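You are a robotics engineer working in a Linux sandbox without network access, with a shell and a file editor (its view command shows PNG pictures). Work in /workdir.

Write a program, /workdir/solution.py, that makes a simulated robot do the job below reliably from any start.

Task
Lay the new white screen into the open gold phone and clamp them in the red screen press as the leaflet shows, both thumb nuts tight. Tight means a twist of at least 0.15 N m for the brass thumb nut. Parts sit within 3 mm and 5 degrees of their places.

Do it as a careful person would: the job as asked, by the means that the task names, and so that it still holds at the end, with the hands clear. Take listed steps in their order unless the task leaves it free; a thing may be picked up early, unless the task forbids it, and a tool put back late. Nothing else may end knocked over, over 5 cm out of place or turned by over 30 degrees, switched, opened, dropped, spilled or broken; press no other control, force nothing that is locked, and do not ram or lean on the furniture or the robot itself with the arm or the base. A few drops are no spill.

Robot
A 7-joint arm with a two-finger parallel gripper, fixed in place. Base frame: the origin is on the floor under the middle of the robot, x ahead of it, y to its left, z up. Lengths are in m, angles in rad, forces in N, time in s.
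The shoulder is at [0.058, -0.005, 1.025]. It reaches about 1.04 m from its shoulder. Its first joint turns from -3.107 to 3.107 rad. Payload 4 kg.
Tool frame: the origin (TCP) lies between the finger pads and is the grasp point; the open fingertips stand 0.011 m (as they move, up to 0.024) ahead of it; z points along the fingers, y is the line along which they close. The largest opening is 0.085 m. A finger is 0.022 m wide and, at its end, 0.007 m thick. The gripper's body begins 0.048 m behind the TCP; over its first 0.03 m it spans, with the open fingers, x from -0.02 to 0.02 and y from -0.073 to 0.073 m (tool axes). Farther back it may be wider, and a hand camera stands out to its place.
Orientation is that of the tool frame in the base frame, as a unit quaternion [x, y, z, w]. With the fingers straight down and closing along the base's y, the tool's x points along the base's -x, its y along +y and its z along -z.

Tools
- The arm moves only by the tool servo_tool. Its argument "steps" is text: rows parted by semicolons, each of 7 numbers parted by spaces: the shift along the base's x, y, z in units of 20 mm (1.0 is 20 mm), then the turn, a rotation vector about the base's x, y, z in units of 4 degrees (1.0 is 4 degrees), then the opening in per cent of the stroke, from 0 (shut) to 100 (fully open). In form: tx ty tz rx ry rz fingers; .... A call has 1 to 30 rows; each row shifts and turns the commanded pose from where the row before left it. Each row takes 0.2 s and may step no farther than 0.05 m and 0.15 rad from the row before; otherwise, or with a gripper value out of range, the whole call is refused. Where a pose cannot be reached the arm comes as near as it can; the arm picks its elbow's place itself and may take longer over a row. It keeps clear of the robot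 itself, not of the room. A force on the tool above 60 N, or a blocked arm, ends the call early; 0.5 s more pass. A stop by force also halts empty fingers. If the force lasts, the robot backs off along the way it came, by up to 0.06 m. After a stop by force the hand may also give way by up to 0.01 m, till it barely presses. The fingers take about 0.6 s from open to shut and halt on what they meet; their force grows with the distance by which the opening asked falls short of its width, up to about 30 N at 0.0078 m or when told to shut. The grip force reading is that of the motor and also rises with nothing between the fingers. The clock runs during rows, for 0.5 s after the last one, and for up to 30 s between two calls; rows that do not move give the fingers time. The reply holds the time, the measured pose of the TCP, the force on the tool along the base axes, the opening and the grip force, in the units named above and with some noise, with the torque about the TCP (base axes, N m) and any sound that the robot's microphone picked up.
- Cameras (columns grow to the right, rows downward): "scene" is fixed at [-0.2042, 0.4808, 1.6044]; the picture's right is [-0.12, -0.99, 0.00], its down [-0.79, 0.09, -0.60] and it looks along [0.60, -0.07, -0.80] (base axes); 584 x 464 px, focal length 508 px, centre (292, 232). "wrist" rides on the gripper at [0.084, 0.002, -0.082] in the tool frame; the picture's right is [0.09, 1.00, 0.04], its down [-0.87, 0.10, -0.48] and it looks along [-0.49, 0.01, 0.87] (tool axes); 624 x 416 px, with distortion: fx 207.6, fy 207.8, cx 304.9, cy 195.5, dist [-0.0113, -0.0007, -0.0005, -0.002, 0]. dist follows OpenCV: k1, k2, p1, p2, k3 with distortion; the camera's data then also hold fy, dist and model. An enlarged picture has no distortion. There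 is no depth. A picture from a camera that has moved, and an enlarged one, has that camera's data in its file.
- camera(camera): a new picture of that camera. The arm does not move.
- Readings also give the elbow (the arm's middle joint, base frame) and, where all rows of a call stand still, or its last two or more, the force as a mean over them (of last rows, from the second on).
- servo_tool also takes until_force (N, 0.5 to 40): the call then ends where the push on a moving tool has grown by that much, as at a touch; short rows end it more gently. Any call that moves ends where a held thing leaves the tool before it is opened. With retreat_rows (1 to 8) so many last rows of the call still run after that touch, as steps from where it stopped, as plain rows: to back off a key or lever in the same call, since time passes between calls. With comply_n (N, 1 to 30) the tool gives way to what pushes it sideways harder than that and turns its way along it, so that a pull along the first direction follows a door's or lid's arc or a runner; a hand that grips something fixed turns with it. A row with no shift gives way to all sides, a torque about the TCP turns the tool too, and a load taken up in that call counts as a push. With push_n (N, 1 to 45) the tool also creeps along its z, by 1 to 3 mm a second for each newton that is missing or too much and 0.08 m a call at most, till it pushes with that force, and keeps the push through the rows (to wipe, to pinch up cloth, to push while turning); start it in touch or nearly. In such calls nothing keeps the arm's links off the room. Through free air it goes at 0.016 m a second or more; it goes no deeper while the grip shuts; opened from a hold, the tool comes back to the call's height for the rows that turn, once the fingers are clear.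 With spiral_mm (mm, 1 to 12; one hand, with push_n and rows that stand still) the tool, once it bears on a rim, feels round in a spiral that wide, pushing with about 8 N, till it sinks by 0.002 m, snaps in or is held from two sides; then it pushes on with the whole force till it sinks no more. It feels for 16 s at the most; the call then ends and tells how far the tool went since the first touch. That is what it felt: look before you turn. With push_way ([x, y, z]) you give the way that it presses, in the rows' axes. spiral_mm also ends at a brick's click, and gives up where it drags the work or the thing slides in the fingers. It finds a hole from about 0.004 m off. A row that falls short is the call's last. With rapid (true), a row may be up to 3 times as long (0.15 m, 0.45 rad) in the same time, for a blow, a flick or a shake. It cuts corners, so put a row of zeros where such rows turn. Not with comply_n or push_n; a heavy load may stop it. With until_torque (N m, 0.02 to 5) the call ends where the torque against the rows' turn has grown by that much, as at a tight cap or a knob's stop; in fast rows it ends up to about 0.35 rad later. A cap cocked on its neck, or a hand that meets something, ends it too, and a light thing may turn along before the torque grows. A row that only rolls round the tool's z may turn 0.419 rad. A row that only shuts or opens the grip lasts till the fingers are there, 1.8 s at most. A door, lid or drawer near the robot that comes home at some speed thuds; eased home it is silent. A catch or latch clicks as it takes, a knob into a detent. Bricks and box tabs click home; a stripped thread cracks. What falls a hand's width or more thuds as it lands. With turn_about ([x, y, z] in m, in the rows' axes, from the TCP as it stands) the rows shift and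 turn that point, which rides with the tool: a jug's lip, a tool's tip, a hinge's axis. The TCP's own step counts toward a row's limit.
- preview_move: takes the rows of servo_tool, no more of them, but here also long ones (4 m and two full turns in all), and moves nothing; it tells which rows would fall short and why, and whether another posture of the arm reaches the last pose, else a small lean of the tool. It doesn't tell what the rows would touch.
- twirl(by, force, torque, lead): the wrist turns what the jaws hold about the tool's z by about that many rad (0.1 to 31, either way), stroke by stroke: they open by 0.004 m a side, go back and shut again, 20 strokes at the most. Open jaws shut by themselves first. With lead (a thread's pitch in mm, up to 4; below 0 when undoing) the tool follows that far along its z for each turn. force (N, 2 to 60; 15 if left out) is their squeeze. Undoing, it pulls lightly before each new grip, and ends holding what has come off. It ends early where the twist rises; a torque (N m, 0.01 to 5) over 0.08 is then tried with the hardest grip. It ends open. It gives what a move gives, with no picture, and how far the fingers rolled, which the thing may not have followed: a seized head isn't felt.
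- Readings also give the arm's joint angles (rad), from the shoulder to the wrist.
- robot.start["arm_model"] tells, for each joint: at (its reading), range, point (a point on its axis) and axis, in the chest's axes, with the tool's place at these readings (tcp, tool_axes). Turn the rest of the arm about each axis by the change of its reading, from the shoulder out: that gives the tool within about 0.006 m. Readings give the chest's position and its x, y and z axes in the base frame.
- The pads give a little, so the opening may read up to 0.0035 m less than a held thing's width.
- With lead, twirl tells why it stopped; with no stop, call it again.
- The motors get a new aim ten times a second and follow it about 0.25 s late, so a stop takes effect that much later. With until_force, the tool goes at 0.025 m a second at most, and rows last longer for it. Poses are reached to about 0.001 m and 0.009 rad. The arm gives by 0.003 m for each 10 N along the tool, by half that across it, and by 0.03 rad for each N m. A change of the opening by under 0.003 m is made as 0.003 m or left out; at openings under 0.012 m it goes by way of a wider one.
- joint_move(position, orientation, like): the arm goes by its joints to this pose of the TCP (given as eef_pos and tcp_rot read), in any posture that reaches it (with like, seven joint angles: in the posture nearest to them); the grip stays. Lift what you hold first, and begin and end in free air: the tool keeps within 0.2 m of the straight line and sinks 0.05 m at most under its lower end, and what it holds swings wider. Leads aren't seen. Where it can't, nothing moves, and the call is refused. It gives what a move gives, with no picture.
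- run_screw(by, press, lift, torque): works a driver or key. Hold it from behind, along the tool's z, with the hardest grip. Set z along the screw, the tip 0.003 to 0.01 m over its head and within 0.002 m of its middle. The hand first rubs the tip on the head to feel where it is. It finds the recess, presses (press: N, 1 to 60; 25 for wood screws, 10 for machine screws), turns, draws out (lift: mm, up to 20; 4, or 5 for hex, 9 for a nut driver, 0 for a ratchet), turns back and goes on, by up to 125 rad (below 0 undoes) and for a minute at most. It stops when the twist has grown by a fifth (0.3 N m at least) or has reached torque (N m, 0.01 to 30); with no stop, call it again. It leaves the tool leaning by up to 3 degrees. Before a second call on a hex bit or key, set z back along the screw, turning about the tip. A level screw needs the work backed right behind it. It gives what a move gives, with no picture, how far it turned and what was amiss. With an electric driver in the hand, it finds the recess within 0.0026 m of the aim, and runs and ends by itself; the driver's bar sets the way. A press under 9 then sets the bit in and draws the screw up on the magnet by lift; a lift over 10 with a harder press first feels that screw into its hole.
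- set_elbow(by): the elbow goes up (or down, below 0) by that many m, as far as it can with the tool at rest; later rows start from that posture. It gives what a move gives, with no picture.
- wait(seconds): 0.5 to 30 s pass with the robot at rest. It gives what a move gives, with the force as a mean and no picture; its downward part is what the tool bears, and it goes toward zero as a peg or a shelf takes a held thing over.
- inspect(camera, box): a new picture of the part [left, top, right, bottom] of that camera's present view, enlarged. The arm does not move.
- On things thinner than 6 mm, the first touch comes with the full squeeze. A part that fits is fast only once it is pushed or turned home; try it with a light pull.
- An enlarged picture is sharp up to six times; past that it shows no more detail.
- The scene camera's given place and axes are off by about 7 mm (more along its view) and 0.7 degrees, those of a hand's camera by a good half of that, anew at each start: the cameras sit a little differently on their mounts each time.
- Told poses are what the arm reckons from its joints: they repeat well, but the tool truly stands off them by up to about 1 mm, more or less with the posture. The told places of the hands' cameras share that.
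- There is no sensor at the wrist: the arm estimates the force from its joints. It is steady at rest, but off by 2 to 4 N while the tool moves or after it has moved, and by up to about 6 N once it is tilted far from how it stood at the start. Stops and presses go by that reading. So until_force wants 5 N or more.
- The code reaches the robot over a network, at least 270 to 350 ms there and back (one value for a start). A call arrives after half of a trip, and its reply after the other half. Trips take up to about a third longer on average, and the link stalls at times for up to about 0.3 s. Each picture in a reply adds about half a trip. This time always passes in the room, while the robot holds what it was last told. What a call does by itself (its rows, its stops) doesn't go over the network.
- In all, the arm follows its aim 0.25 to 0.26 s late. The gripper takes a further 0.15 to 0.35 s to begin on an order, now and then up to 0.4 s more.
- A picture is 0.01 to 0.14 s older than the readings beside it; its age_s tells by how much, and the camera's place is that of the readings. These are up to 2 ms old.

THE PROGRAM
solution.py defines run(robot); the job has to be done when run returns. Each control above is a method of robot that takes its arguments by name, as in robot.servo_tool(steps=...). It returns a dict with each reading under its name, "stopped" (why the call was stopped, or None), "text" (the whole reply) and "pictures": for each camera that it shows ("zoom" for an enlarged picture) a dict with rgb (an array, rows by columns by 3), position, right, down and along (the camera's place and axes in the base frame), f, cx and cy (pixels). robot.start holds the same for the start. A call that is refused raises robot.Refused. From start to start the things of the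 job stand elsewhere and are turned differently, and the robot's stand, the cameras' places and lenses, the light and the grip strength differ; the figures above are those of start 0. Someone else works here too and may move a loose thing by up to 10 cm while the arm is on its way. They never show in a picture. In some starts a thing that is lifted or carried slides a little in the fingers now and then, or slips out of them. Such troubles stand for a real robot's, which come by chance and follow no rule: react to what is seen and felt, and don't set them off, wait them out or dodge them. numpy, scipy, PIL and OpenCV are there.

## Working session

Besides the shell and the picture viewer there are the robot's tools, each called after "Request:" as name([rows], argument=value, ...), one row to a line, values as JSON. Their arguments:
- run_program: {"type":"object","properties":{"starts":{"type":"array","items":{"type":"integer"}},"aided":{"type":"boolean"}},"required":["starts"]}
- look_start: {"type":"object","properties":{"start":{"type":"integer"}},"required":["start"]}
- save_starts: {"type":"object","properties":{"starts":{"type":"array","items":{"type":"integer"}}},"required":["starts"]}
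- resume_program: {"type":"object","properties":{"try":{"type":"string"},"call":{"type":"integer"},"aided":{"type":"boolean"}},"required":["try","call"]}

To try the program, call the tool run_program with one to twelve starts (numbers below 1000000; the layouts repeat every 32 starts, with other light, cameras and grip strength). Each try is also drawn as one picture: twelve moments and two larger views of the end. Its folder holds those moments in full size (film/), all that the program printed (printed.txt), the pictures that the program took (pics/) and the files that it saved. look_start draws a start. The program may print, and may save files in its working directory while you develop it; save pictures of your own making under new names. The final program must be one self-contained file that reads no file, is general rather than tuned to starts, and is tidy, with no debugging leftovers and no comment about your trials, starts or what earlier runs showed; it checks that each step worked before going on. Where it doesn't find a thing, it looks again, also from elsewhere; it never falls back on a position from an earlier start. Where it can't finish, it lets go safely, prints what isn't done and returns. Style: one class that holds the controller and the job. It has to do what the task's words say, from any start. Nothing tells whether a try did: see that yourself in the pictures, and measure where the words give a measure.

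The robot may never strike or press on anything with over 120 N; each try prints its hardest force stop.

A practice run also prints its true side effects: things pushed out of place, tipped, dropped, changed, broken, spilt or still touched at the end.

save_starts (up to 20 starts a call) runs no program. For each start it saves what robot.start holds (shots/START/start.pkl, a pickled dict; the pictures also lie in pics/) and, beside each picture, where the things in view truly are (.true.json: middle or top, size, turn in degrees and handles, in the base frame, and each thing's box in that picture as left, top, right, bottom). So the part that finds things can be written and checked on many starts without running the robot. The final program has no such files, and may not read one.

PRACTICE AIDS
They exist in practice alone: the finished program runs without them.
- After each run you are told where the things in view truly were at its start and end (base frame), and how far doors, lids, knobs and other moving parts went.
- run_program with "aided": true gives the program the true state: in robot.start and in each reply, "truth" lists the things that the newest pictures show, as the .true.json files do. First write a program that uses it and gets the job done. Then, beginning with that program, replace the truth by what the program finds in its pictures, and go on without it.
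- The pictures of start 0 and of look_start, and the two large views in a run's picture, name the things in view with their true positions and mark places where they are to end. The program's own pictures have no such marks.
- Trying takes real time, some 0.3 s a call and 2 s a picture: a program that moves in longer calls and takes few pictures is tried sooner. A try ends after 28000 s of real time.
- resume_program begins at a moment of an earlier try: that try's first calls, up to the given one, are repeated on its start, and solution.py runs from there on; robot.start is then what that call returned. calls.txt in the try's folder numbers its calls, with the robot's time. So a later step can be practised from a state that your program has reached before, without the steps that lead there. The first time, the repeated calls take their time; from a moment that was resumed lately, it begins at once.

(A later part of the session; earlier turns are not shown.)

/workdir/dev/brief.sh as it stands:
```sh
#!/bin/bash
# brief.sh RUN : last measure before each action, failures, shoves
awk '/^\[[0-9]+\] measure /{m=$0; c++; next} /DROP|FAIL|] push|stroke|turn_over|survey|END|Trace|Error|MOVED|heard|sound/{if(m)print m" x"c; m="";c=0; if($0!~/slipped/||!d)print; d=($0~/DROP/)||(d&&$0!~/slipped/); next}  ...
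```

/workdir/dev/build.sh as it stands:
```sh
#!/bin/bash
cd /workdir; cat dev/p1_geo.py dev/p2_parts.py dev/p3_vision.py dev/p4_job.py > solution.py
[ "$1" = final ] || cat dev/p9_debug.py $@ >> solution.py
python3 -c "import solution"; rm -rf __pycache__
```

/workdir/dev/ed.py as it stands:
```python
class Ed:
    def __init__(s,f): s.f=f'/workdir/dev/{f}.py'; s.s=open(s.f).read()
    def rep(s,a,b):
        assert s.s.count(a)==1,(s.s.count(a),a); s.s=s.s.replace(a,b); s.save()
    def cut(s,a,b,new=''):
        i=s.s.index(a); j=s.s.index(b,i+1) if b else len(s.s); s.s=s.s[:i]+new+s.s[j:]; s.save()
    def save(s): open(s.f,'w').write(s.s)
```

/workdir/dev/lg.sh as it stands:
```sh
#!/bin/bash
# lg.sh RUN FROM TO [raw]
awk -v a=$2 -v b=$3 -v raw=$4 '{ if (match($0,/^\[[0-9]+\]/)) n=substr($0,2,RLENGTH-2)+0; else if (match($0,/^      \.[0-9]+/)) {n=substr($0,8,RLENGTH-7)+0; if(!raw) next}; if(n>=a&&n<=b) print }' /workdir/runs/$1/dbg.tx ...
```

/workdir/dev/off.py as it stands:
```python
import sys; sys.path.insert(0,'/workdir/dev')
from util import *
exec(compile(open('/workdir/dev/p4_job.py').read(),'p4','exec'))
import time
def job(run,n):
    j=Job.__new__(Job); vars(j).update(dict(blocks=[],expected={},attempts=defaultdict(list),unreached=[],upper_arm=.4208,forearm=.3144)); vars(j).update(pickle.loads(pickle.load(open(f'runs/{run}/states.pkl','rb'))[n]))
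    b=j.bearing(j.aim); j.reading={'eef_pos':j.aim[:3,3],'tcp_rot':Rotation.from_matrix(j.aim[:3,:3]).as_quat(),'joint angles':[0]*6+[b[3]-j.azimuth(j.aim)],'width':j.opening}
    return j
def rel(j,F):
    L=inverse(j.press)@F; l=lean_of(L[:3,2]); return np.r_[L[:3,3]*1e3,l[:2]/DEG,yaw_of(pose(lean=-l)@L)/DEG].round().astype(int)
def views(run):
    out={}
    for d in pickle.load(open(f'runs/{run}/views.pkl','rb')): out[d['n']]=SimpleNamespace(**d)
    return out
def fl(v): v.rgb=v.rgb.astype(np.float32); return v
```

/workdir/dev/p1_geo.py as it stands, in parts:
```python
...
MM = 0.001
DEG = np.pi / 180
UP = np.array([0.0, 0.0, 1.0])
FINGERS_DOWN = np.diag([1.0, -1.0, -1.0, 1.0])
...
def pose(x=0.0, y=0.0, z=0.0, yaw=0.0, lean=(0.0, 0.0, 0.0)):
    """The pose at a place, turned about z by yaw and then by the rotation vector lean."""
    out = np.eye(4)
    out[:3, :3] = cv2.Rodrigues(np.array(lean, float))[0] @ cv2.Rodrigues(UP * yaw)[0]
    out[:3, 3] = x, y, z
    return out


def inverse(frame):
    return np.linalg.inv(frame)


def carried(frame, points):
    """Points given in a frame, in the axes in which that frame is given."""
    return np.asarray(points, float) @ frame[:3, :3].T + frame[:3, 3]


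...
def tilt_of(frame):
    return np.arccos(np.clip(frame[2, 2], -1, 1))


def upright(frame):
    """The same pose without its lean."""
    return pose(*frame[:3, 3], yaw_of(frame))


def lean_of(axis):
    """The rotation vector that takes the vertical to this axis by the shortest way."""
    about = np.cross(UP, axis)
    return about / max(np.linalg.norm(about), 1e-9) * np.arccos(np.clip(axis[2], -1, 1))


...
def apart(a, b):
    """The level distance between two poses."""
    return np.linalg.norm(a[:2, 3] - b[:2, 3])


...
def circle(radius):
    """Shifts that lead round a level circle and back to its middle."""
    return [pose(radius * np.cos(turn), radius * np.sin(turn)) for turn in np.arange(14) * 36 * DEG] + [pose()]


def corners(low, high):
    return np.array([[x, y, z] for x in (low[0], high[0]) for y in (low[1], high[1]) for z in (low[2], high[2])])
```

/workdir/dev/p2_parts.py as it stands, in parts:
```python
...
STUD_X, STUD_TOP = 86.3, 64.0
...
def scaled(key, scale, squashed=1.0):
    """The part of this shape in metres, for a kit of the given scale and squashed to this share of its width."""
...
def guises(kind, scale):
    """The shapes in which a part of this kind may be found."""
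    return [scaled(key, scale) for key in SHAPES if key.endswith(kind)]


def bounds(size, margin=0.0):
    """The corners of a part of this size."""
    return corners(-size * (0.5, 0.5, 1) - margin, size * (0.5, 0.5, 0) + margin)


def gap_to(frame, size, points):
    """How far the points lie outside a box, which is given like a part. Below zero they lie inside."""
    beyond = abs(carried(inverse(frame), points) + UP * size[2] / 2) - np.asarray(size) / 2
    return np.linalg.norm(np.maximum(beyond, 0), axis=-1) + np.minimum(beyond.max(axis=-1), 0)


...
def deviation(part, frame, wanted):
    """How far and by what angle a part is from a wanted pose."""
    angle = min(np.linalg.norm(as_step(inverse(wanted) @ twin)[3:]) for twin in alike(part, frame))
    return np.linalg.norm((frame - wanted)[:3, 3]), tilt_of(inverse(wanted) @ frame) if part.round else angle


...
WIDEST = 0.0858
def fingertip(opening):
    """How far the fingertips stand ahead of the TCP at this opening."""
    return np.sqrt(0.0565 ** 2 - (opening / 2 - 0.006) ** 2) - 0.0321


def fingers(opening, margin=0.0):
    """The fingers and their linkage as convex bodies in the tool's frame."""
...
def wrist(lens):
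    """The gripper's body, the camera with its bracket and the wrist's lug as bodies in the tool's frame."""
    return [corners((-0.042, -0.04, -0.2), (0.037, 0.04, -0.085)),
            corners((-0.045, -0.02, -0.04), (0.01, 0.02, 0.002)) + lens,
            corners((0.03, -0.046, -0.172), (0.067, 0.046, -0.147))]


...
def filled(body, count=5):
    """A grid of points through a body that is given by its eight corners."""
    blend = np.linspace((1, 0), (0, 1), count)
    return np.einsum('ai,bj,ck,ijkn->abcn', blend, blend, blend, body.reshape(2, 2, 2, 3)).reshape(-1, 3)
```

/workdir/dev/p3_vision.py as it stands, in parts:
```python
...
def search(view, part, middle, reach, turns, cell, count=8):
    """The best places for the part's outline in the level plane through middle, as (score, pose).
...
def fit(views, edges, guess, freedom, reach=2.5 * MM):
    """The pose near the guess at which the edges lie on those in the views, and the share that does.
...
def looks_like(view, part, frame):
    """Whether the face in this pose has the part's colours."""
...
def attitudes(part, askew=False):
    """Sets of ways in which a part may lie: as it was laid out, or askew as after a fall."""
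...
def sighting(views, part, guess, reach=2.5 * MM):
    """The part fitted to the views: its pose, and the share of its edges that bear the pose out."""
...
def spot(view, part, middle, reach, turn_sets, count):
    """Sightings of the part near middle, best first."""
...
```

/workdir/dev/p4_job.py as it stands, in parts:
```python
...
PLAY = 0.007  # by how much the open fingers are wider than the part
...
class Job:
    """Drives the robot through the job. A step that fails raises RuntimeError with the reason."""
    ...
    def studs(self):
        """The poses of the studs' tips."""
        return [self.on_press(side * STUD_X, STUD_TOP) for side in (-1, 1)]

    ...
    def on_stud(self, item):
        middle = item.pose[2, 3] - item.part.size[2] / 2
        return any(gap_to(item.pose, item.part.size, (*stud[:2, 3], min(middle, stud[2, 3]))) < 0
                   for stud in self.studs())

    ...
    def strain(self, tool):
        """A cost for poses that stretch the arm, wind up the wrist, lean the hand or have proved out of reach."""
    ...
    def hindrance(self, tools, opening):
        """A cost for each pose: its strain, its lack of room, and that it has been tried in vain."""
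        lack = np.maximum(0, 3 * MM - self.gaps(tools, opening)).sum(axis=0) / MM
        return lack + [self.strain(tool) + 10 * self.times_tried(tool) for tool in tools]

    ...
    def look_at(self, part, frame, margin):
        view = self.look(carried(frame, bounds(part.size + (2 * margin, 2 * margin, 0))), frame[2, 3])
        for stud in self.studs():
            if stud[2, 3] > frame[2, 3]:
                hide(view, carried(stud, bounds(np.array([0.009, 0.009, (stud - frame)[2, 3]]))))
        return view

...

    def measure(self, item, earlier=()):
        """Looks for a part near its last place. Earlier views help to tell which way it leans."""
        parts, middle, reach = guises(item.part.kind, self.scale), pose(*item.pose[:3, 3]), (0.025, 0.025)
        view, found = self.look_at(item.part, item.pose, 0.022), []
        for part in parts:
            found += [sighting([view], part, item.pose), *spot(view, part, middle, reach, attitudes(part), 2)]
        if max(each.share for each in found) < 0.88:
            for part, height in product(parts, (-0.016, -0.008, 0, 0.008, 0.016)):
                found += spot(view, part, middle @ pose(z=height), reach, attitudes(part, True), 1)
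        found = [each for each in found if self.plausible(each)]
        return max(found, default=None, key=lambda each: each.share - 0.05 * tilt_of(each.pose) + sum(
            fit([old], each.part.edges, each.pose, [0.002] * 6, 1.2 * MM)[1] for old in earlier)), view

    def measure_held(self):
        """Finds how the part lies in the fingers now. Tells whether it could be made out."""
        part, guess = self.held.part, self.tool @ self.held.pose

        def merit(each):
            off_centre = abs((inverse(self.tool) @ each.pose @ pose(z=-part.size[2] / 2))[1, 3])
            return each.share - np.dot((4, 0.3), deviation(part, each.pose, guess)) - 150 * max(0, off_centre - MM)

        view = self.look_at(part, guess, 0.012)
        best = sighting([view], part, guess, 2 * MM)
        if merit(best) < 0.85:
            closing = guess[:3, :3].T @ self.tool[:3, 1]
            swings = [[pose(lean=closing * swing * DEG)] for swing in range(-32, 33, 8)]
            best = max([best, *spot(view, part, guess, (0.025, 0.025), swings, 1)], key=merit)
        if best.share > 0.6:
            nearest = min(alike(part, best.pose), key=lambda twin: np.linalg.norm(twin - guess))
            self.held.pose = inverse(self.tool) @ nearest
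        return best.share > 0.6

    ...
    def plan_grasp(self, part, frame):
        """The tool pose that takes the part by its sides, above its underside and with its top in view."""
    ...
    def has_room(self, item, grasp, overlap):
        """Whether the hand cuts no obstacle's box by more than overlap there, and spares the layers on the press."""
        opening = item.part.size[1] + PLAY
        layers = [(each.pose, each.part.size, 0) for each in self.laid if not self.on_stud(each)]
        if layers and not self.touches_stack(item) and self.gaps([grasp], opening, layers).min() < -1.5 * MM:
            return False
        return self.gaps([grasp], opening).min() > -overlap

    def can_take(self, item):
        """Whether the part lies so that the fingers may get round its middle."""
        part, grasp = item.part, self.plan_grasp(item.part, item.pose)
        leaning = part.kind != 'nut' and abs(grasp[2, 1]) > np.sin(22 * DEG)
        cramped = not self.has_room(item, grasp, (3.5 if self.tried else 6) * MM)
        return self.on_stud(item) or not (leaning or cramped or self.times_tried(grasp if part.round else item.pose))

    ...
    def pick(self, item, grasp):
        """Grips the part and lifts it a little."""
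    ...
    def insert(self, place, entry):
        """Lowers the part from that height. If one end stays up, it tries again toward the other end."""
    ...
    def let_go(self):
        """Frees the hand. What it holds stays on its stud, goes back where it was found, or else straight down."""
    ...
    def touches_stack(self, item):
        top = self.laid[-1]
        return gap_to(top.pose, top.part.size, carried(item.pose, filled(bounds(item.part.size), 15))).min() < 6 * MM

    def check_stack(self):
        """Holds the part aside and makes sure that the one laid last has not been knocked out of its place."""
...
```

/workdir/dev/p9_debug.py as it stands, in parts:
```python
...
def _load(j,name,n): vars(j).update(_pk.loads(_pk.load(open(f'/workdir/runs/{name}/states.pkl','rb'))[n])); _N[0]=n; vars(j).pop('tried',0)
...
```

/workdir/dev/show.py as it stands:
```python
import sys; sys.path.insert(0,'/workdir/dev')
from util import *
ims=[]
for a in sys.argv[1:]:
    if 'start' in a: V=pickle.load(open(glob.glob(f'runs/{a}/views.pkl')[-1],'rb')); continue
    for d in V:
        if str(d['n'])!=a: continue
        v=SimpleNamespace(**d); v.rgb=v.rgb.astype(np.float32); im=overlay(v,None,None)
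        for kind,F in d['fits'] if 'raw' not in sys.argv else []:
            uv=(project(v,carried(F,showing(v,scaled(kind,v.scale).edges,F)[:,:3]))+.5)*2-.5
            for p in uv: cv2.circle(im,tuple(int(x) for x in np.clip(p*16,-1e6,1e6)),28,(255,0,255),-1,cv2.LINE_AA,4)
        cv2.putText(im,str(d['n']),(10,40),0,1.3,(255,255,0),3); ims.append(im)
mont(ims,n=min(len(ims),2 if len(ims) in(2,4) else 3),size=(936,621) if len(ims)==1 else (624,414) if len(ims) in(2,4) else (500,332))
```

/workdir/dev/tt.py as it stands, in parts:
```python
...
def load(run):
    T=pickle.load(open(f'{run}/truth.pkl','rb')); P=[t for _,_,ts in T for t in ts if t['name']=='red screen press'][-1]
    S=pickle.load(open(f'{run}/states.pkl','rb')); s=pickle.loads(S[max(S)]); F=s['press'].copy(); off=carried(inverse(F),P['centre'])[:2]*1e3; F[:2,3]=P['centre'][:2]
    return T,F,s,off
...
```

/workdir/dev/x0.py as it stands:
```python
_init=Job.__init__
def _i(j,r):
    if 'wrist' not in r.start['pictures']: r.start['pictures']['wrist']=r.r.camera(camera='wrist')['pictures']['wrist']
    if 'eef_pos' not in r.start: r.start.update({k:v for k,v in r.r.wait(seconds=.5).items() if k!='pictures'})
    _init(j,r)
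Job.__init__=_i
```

View /workdir/v/a.png

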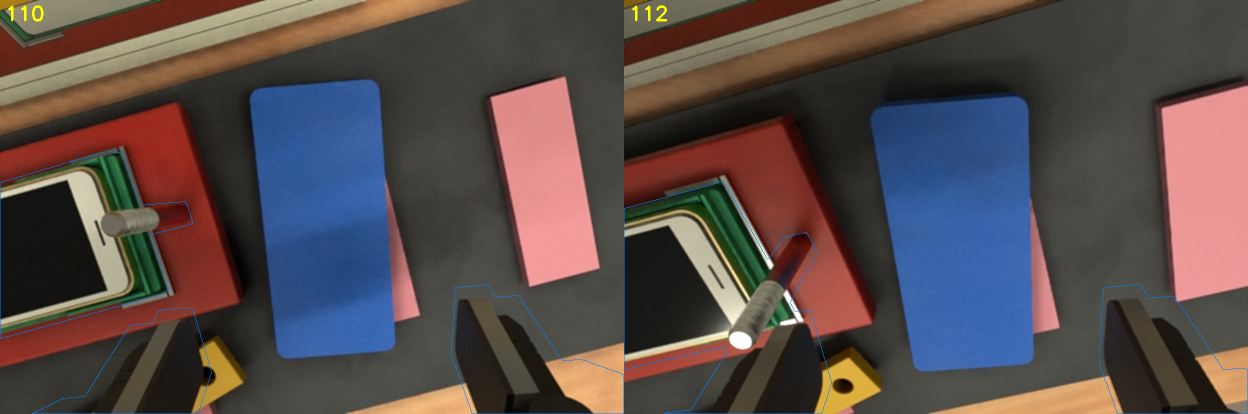

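```bash
cd /workdir; cat > /tmp/e.py <<'E'
import sys; sys.path.insert(0,'/workdir/dev')
from ed import Ed
e=Ed('p4_job')
e.cut('''    def gaps(self, tools, opening, obstacles=None):''','''    def strain(''','''    def stud_gaps(self, tools, opening):
        """How near the fingers come to a stud in each of these poses."""
        shafts = np.array([stud[:3, 3] - UP * down for stud in self.studs() for down in (0.002, 0.015, 0.03, 0.045)])
        local = np.stack([carried(inverse(tool), shafts) for tool in tools])
        return np.min([gap_to_hull(body, local) for body in fingers(opening)], axis=(0, 2)) - STUD_RADIUS * MM

    def gaps(self, tools, opening, obstacles=None):
        """How near the hand and what it holds come to each obstacle (rows) in each of these poses (columns)."""
        points = [filled(body, 4) for body in fingers(opening) + wrist(self.mount[:3, 3])]
        if self.held:
            points.append(carried(self.held.pose, filled(bounds(self.held.part.size), 11)[::11]))
        points, obstacles = np.vstack(points), self.obstacles() if obstacles is None else obstacles
        swept = np.stack([carried(tool, points) for tool in tools])
        rows = [gap_to(frame, size, swept).min(axis=1) - margin for frame, size, margin in obstacles]
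        return np.array([*rows, self.stud_gaps(tools, opening)])

''')
e.cut('''    def has_room(''','''    def can_take(''','''    def has_room(self, item, grasp, overlap):
        """Whether the hand spares the studs and the layers on the press, and cuts no box by more than overlap."""
        opening = item.part.size[1] + PLAY
        layers = [] if self.touches_stack(item) else self.laid
        spared = [(each.pose, each.part.size, 0) for each in layers if not self.on_stud(each)]
        return self.gaps([grasp], opening, spared).min() > -1.5 * MM and self.gaps([grasp], opening).min() > -overlap

''')
e.cut('''    def touches_stack(''','''    def check_stack(''','''    def touches_stack(self, item):
        body = carried(item.pose, filled(bounds(item.part.size), 15))
        return any(gap_to(top.pose, top.part.size, body).min() < 6 * MM for top in self.laid[-1:])

''')
e.rep('''        else:
            self.pick(item, grasp)
            self.let_go()
''','''        else:
            if apart(item.pose, self.homes.get(len(self.laid), item.pose)) < 5 * MM:
                self.homes[len(self.laid)] = self.roomier(item)
            self.pick(item, grasp)
            self.let_go()

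    def roomier(self, item):
        """A pose close by at which the hand has more room to take the part."""
        grasp, shifts = self.plan_grasp(item.part, upright(item.pose)), circle(0.015)
        costs = self.hindrance([shift @ grasp for shift in shifts], item.part.size[1] + PLAY)
        return shifts[costs.argmin()] @ upright(item.pose)
''')
p=Ed('p2_parts')
p.rep("STUD_X, STUD_TOP = 86.3, 64.0","STUD_X, STUD_TOP, STUD_RADIUS = 86.3, 64.0, 4.0")
p.rep('''def alike(''','''def gap_to_hull(body, points):
    """How far at least the points lie outside the convex body with these corners."""
    walls = ConvexHull(body).equations
    return (points @ walls[:, :3].T + walls[:, 3]).max(axis=-1)


def alike(''')
Ed('p1_geo').rep("from scipy.spatial.transform","from scipy.spatial import ConvexHull\nfrom scipy.spatial.transform")
E
python3 /tmp/e.py; cat > dev/t1.py <<'E'
exec(open('/workdir/dev/off.py').read())
import re
for run in sorted(glob.glob('runs/049_*')+glob.glob('runs/053_*')):
    run=run[5:]; V=views(run); T=sorted(pickle.load(open(f'runs/{run}/states.pkl','rb')))
    L=open(f'runs/{run}/dbg.txt').read(); out=[]
    for kind in ('mould','phone','screen','pad','plate','bar'):
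        m=re.findall(rf'\[(\d+)\] measure {kind}',L)
        if len(m)<2: continue
        n=int(m[1]); j=job(run,max(t for t in T if t<n)); j2=job(run,min(t for t in T if t>n)); j.loose,j.blocks=j2.loose,j2.blocks
        F=V[n].fits[0][1]; part=scaled(kind,j.scale); it=SimpleNamespace(part=part,pose=F)
        if abs(rel(j,F)[0])>190: continue
        g=j.plan_grasp(part,F); Lc=inverse(F)@g@pose(z=fingertip(part.size[1]))
        out.append(f'{kind} u{rel(j,F)[0]} sh{Lc[0,3]*1e3:.0f} sw{tilt_of(Lc@FINGERS_DOWN)/DEG:.0f} st{j.stud_gaps([g],part.size[1]+PLAY)[0]*1e3:.1f}'+('' if j.can_take(it) else ' NO'))
    print(run[-3:],' | '.join(out))
for o in (0,0.012,0.05,WIDEST): [ConvexHull(b) for b in fingers(o)]
E
python3 dev/t1.py
```

```text
112 mould u-152 sh0 sw0 st6.3 | plate u147 sh-4 sw8 st3.2 | bar u1 sh-0 sw0 st56.3
113 mould u-150 sh0 sw0 st5.3 | pad u158 sh-0 sw0 st33.1 | bar u0 sh-0 sw0 st59.3
114 mould u-153 sh0 sw0 st5.5 | phone u148 sh-0 sw0 st22.8 | bar u0 sh-0 sw0 st53.3
115 mould u-154 sh0 sw0 st4.8 | pad u155 sh0 sw0 st10.0 | bar u9 sh-0 sw0 st51.3
116 mould u-158 sh-0 sw0 st5.6 | pad u158 sh0 sw0 st6.9 | bar u0 sh-0 sw0 st56.9
117 mould u-149 sh0 sw0 st5.0 | phone u145 sh-9 sw0 st5.0 | bar u0 sh0 sw0 st62.2
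118 mould u-157 sh-0 sw0 st9.8 | pad u141 sh-0 sw0 st7.7 | bar u24 sh0 sw0 st22.9
119 mould u-153 sh0 sw0 st4.5 | plate u151 sh0 sw0 st8.8 | bar u0 sh-0 sw0 st59.7
120 mould u-152 sh0 sw0 st3.9 | phone u154 sh-0 sw0 st27.3 | bar u23 sh-0 sw0 st32.8
121 mould u-149 sh-0 sw0 st6.2 | phone u149 sh-9 sw0 st12.2 | bar u1 sh0 sw0 st60.2
122 mould u-149 sh-9 sw0 st12.1 | pad u144 sh-9 sw0 st4.8 | bar u-1 sh-0 sw0 st56.6
123 mould u-157 sh0 sw0 st5.4 | phone u152 sh-0 sw0 st25.9 | bar u1 sh-0 sw0 st62.7
124 mould u-148 sh0 sw0 st4.9 | pad u134 sh-3 sw20 st6.9
125 mould u-158 sh0 sw0 st4.5 | phone u149 sh-0 sw0 st12.8 | bar u-1 sh-0 sw0 st61.0
126 mould u-156 sh-9 sw0 st12.2 | plate u162 sh-9 sw0 st6.6 | bar u-11 sh0 sw0 st54.0
127 mould u-155 sh-9 sw0 st12.2 | phone u156 sh0 sw0 st22.9 | bar u0 sh0 sw0 st60.5
128 mould u-155 sh-0 sw0 st4.1 | phone u155 sh0 sw0 st37.6 | bar u-1 sh0 sw0 st60.7
129 mould u-149 sh0 sw0 st4.5 | pad u144 sh0 sw0 st8.3 | bar u-1 sh-0 sw0 st52.3
130 mould u-152 sh0 sw0 st5.4 | plate u154 sh-9 sw0 st5.4 | bar u1 sh0 sw0 st61.1
131 mould u-156 sh-0 sw0 st4.4 | pad u147 sh-0 sw0 st31.1 | bar u12 sh-0 sw0 st40.8
132 mould u-158 sh0 sw0 st9.5 | pad u172 sh0 sw0 st22.6 | bar u24 sh0 sw0 st47.7
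133 mould u-157 sh0 sw0 st4.2 | phone u157 sh0 sw0 st4.4 | bar u0 sh0 sw0 st64.2
```

```bash
cd /workdir; cat > dev/t2.py <<'E'
exec(open('/workdir/dev/off.py').read())
import re
run='053_start124'; V=views(run); j=job(run,99); part=scaled('screen',j.scale); true=V[99].fits[0][1]
def r(F):
    L=inverse(j.press)@F; l=lean_of(L[:3,2]); return np.r_[L[:3,3]*1e3,l[:2]/DEG].round(1)
for n in [int(m) for m in re.findall(r'\[(\d+)\] measure screen',open(f'runs/{run}/dbg.txt').read())][2:22]:
    v=fl(V[n]); F=V[n].fits[0][1]; o=[]
    for reach in (1,2.5):
        s=sighting([v],part,true,reach*MM); o+=[r(s.pose),round(s.share,2)]
    print(n,r(F),'|',*o)
E
python3 dev/t2.py; python3 dev/show.py 053_start124 132 186
```

```text
93 [ 0.8  1.3 13.3  0.2  0.4] | [ 0.8  1.3 13.3  0.2  0.4] 1.0 [ 0.8  1.3 13.3  0.2  0.4] 1.0
99 [-0.1  1.  13.4 -0.3  0.4] | [-0.1  1.  13.4 -0.4  0.4] 1.0 [-0.1  1.  13.4 -0.4  0.4] 1.0
124 [-0.3  0.8 13.5  0.4 -0.4] | [-0.3  0.8 13.5  0.4 -0.4] 0.99 [-0.3  0.8 13.5  0.4 -0.4] 1.0
126 [-0.4  0.9 13.5  0.  -0.6] | [-0.5  0.9 13.6  0.1 -0.4] 0.87 [-0.5  0.9 13.6  0.1 -0.4] 0.87
132 [-0.8  0.2 15.5  0.2  1.1] | [ 0.1  0.6 13.1  0.2 -0.5] 0.88 [-0.8  0.2 15.5  0.1  1.1] 0.88
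165 [ 0.2  0.7 13.1  0.3 -0.7] | [ 0.2  0.7 13.1  0.3 -0.7] 0.87 [ 0.2  0.7 13.1  0.3 -0.7] 0.87
167 [-1.5  0.5 15.5 -0.4  0.7] | [ 0.3  0.5 13.1 -0.1 -0.5] 0.88 [-1.5  0.5 15.6 -0.1  0.8] 0.83
169 [ 0.2  0.8 13.4 -0.1 -0.3] | [ 0.2  0.8 13.4 -0.1 -0.3] 1.0 [ 0.2  0.8 13.4 -0.1 -0.3] 1.0
175 [-0.3  0.4 14.4  3.9 -0.2] | [-0.   0.6 13.6 -0.  -0.6] 0.88 [-0.9  0.2 15.9 -0.2  1. ] 0.82
178 [-0.2  0.7 13.6  0.4 -1.2] | [-0.2  0.8 13.2  0.3 -0.7] 0.86 [-0.2  0.8 13.6 -0.5 -1.2] 0.82
180 [-1.7  0.6 15.4 -0.2  0.7] | [-0.2  0.6 13.4 -0.1 -0.3] 0.84 [-1.7  0.6 15.4 -0.2  0.7] 0.87
186 [ 0.4  0.8 13.7  3.4 -0.6] | [ 0.4  0.9 13.3 -0.1 -0.5] 0.99 [ 0.4  0.9 13.3 -0.1 -0.5] 0.99
189 [ 0.4  1.1 13.4 -0.  -0.8] | [ 0.4  1.1 13.3 -0.1 -0.7] 0.96 [ 0.4  1.1 13.3 -0.1 -0.8] 0.97
191 [ 0.1  0.8 13.4  0.  -0.4] | [ 0.1  0.8 13.4  0.  -0.4] 0.94 [ 0.1  0.8 13.4  0.  -0.4] 0.94
197 [-0.9  0.4 15.8 -0.2  1.1] | [ 0.   0.8 13.5  0.1 -0.5] 0.87 [-0.9  0.4 15.8 -0.2  1.1] 0.87
232 [ 0.2  0.7 13.3  0.2 -0.6] | [ 0.2  0.7 13.2  0.3 -0.7] 0.8 [ 0.2  0.7 13.3  0.3 -0.7] 0.79
234 [-1.6  0.6 15.8 -0.1  0.7] | [-0.1  0.6 13.8 -0.1 -0.3] 0.84 [-1.6  0.6 15.8 -0.1  0.7] 0.87
240 [-0.8  0.8 16.  -0.3  1.3] | [ 0.2  1.2 13.2 -0.2 -0.6] 0.98 [-0.8  0.8 16.  -0.3  1.3] 0.86
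275 [ 0.3  1.  13.3  0.2 -0.7] | [ 0.3  1.1 13.3  0.2 -0.8] 0.95 [ 0.3  1.1 13.3  0.2 -0.8] 0.95
277 [ 0.2  1.1 13.5  0.  -0.4] | [ 0.2  1.1 13.5  0.  -0.4] 0.93 [ 0.2  1.1 13.5  0.  -0.4] 0.93
```

View /workdir/v/a.png

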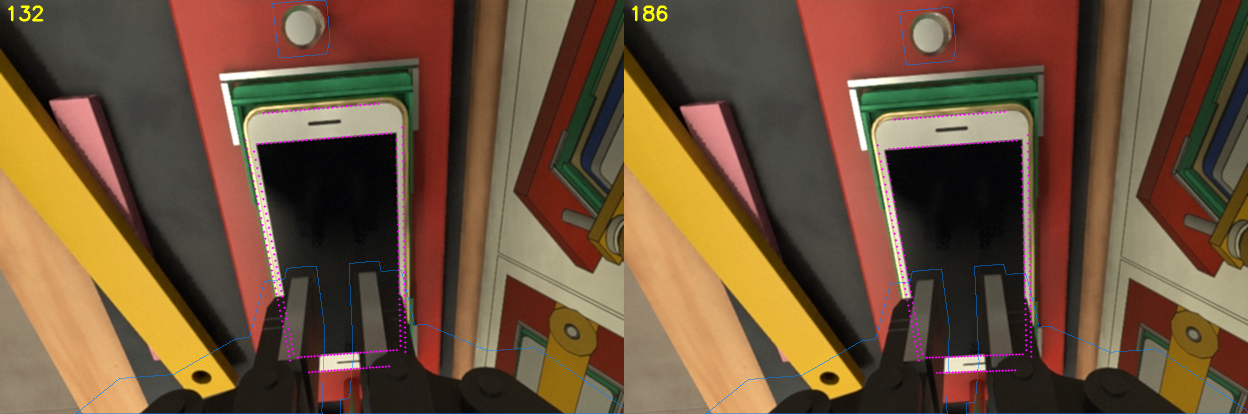

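```bash
cd /workdir; cat > /tmp/e.py <<'E'
import sys; sys.path.insert(0,'/workdir/dev')
from ed import Ed
e=Ed('p4_job')
e.cut('''    def measure(self, item, earlier=()):''','''    def measure_held(''','''    def measure(self, item, earlier=()):
        """Looks for a part near its last place. Earlier views help to tell which way it leans."""
        def merit(each):
            shares = [fit([old], each.part.edges, each.pose, [0.002] * 6, 1.2 * MM)[1] for old in earlier]
            surprise = min(0.03, np.dot((10, 0.3), deviation(each.part, each.pose, item.pose)))
            return each.share + sum(shares) - 0.05 * tilt_of(each.pose) - surprise

        parts, middle, reach = guises(item.part.kind, self.scale), pose(*item.pose[:3, 3]), (0.025, 0.025)
        view, found = self.look_at(item.part, item.pose, 0.022), []
        for part in parts:
            found += [sighting([view], part, item.pose, near * MM) for near in (1, 2.5)]
            found += spot(view, part, middle, reach, attitudes(part), 2)
        if max(each.share for each in found) < 0.88:
            for part, height in product(parts, (-0.016, -0.008, 0, 0.008, 0.016)):
                found += spot(view, part, middle @ pose(z=height), reach, attitudes(part, True), 1)
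        return max(filter(self.plausible, found), default=None, key=merit), view

''')
E
python3 /tmp/e.py; cat > dev/x1.py <<'E'
_run0=Job.run
_sl=Job.steps_left
Job.steps_left=lambda j: _sl(j) if len(j.laid)<4 else []
def _x(j):
    _load(j,'053_start124',118); j.aim=j.tool; _run0(j)
Job.run=_x
E
dev/build.sh dev/x0.py dev/x1.py
```

```text
(no output)
```

Request:
resume_program(try="053_start124", call=118)

```text
start 124: the program ran to its end; ended at 437 s after 60 calls; force stops 0; side effects: none; picture: runs/054_start124/film.png
truly, at the start (base frame, m): green silicone mould middle [0.383, 0.585, 0.781], turned 39.0 degrees; open gold phone middle [0.621, 0.288, 0.78], turned -149.0 degrees; new white screen middle [0.274, 0.71, 0.778], turned -161.0 degrees; blue foam pad middle [0.568, 0.371, 0.78], turned -151.0 degrees; silver pressure plate middle [0.325, 0.65, 0.78], turned -163.0 degrees; yellow cross bar middle [0.421, 0.436, 0.781], turned 146.0 degrees; white washer middle [0.689, 0.268, 0.779], turned 154.0 degrees; white washer middle [0.716, 0.237, 0.779], turned 149.0 degrees; brass thumb nut middle [0.702, 0.137, 0.771], turned -56.0 degrees; brass thumb nut middle [0.601, 0.154, 0.771], turned 163.0 degrees; long black board middle [0.476, 0.47, 0.77], turned -51.0 degrees; red screen press middle [0.499, 0.488, 0.805], turned -51.0 degrees
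truly, at the end (base frame, m): green silicone mould middle [0.5, 0.488, 0.788], turned 129.0 degrees; open gold phone middle [0.5, 0.489, 0.792], turned -51.0 degrees; blue foam pad middle [0.499, 0.488, 0.801], turned 129.0 degrees; silver pressure plate middle [0.325, 0.65, 0.78], turned -163.0 degrees; yellow cross bar middle [0.421, 0.436, 0.781], turned 146.0 degrees; white washer middle [0.689, 0.268, 0.779], turned 154.0 degrees; white washer middle [0.716, 0.237, 0.779], turned 149.0 degrees; brass thumb nut middle [0.702, 0.137, 0.771], turned -56.0 degrees; brass thumb nut middle [0.601, 0.154, 0.771], turned 163.0 degrees; red screen press middle [0.499, 0.488, 0.805], turned -51.0 degrees; long black board middle [0.477, 0.47, 0.77], turned -51.0 degrees; leaflet middle [0.601, 0.617, 0.897], turned -51.0 degrees; screen cloth middle [0.822, 0.4, 0.765], its own corners [[0.714, 0.409, 0.765], [0.81, 0.297, 0.765], [0.925, 0.39, 0.765], [0.829, 0.502, 0.765]], 100% lying open; white phone middle [0.401, 0.847, 0.768], turned 39.0 degrees; battery tester middle [0.698, 0.824, 0.805], turned -51.0 degrees; tester contact lid middle [0.71, 0.835, 0.842], turned to -0.0 degrees (shut 0.0, open 105.0)
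truly, parts that move: warming plate switch turns from -14 (shut) to 14 (open) degrees: -14 at the start, -14 to -14 on the way, -14 at the end; ultrasonic bath lid turns from 0 (shut) to 105 (open) degrees: -0 at the start, -0 to -0 on the way, -0 at the end; warming plate dial turns from 0 (shut) to 180 (open) degrees: 28.4 at the start, 28.4 to 28.4 on the way, 28.4 at the end; tester contact lid turns from 0 (shut) to 105 (open) degrees: -0 at the start, -0 to -0 on the way, -0 at the end
Done: all parts are in the press and both nuts are tight.
```

```bash
cd /workdir; dev/brief.sh 054_start124; grep -B1 -A9 -m1 "survey ('mould" runs/053_start124/dbg.txt | cut -c1-100; dev/lg.sh 053_start124 99 102 raw
```

```text
[122] pad [134 -19 1 -0 0 79] q1.00 x2 [126] screen [-0 0 13 0 -0 -180] q0.91 x2 [131] stroke [-0 0 13 0 0 -180] by [-0 -0 0] [132] screen [-0 0 13 0 -0 -180] q0.98 x1 [136] pad [134 -19 1 -0 0 79] q1.00 x2 [156] pad [148 -15 1 -0 0 79] q1.00 x3 [164] screen [-0 0 13 -0 0 -179] q0.91 x1 [176] pad [0 0 21 0 0 179] q0.99 x1 [177] END 437 cpu 23
      .28 servo_tool  t79.8 p[250.  651.6 972.5] F[-0.7, -0.4, -0.2] M[0.16, -0.05, -0.06] w85.2 g0.
[29] survey ('mould', 0) 
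        phone [232.6 -30.4   1.3   0.5   0.4 -98. ] q1.00 
        mould [-146.8  -29.3    5.6   -0.2    1.    90.2] q1.00 
        plate [-235.8  -33.4    2.4   -1.8   -0.2   67.7] q1.00 
        screen [-314.1  -35.9   -2.5   -0.     1.    70. ] q1.00 
        bar [ -9.2 -92.4   3.3  -0.4  -1.6  17.2] q0.98 
        washer [290.1   7.6   5.    3.5  -0.1  -0. ] q0.97 
        nut [400.2 -62.4  -7.2  -1.4   0.4  11. ] q0.93 
        washer [330.5   9.3   4.1   3.2  -2.9  -0. ] q0.90 
        nut [ 322.1 -129.4   -1.2   -0.8    0.3   38.5] q0.80 
[99] measure screen [ -0.1 1. 13.4 -0.3 0.4 -180. ] q1.00
[99] -- lay_next pad
 .100 t228.1 p[201.3 713. 972.1] F[0.5, -0.9, 0.2] w84.7 g0.0
 .101 t229.6 p[200.2 713.3 972.5] F[-0.3, -0.7, 0.6] w84.7 g0.0
```

```bash
cd /workdir; cat > dev/t2.py <<'E'
exec(open('/workdir/dev/off.py').read())
run='053_start124'; V=views(run); j=job(run,99); part=scaled('pad',j.scale); true=V[112].fits[0][1]
for n in (25,27,29):
    v=fl(V[n]); s=sighting([v],part,true); print(n,rel(j,s.pose),s.share,looks_like(v,part,true))
E
python3 dev/t2.py; python3 dev/show.py 053_start124 25 27 raw
```

```text
25 [135 -19   3   0   0  79] 0.7810650887573964 True
27 [134 -20   1   1  -1  80] 0.7810650887573964 True
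29 [134 -20   1   0   0  79] 0.0 False
```

View /workdir/v/a.png

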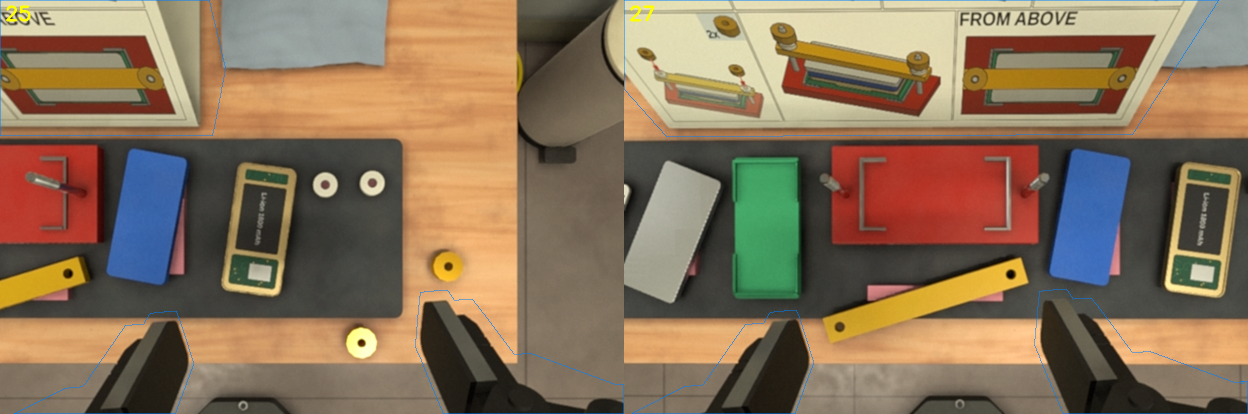

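```bash
cd /workdir; cat > dev/t2.py <<'E'
exec(open('/workdir/dev/off.py').read())
run='053_start124'; V=views(run); j=job(run,99); part=scaled('pad',j.scale); true=V[112].fits[0][1]
for n,x in ((25,.28),(27,0)):
    v=fl(V[n]); plane=j.bench@pose(x,-.015,0.008+part.size[2])
    R=search(v,part,plane,(.2,.15),attitudes(part)[0],1.6*MM,20)
    print(n,[(round(float(s),2),*rel(j,F)[[0,1,5]].tolist()) for s,F in R if looks_like(v,part,F)],round(float(R[-1][0]),2))
    print([(rel(j,s.pose).tolist(),round(float(s.share),2)) for s in spot(v,part,plane,(.2,.15),attitudes(part),20)])
E
python3 dev/t2.py; for d in runs/04[79]_* runs/053_*; do echo -n "${d##*start}:$(grep -A10 -m1 "survey ('mould" $d/dbg.txt | grep '^        pad' | sed 's/.*q//') "; done
```

```text
25 [(0.99, 133, -18, 80), (0.72, 134, -12, 78), (0.68, 133, -25, 80), (0.66, 139, -20, 73), (0.63, 126, -18, 88), (0.59, 134, -5, 80)] 0.59
[([135, -19, 3, 0, 0, 79], 0.78), ([135, -20, 3, 0, 0, 79], 0.78), ([135, -19, 3, 0, 0, 80], 0.78), ([130, -11, -11, 0, 6, 80], 0.66), ([128, -24, -10, 1, 6, 80], 0.66), ([131, -5, -11, 0, 6, 80], 0.62)]
27 [(0.98, 134, -20, 80), (0.69, 128, -18, 86), (0.67, 136, -13, 80), (0.66, 141, -21, 86), (0.65, 133, -26, 80), (0.64, 138, -7, 80), (0.54, 144, 9, 159), (0.52, 131, -9, 88)] 0.52
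[([134, -20, 1, 1, -1, 80], 0.78), ([134, -20, 1, 1, -1, 80], 0.78), ([134, -20, 1, 1, -1, 80], 0.78), ([140, -16, -11, -2, -6, 79], 0.69), ([141, -10, -13, -1, -8, 80], 0.65), ([138, -27, -12, 0, -8, 80], 0.64)]
100:0.99  101:0.93 102:0.98  103:0.96  104:0.92  105:1.00  106:0.80  107:0.86 108:1.00  109:1.00  110:1.00  111:0.95  112:1.00  113:0.87 114:1.00  115:0.92 116:1.00  117:1.00  118:0.88 119:1.00  120:1.00  121:1.00  122:0.80 123:1.00  124:0.78 125:1.00  126:1.00  127:1.00  128:1.00  129:0.82  130:1.00  131:0.88 132:1.00  133:1.00  
```

```bash
cd /workdir; dev/build.sh final; awk 'length>120{print "long: "FNR}' solution.py; wc -l solution.py; python3 - <<'E'
import re,ast
s=open('/workdir/solution.py').read(); t=ast.parse(s)
names={n.name for n in ast.walk(t) if isinstance(n,(ast.FunctionDef,ast.ClassDef))}|{n.id for n in ast.walk(t) if isinstance(n,ast.Name)}|{n.attr for n in ast.walk(t) if isinstance(n,ast.Attribute) and isinstance(n.ctx,ast.Store)}|{a.asname or a.name for n in ast.walk(t) if isinstance(n,(ast.Import,ast.ImportFrom)) for a in n.names}
import builtins
print([n for n in names if len(re.findall(rf'\b{n}\b',s))<2 and not hasattr(builtins,n)])
print(re.findall(r'.*(?:open\(|truth|pickle|print\().*',s))
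E
cp solution.py dev/final_a.py
```

```text
1483 solution.py
[]
["                print(f'Trouble in {words}: {trouble}.')", "        print(f'Not done: {left}.' if left else 'Done: all parts are in the press and both nuts are tight.')"]
```

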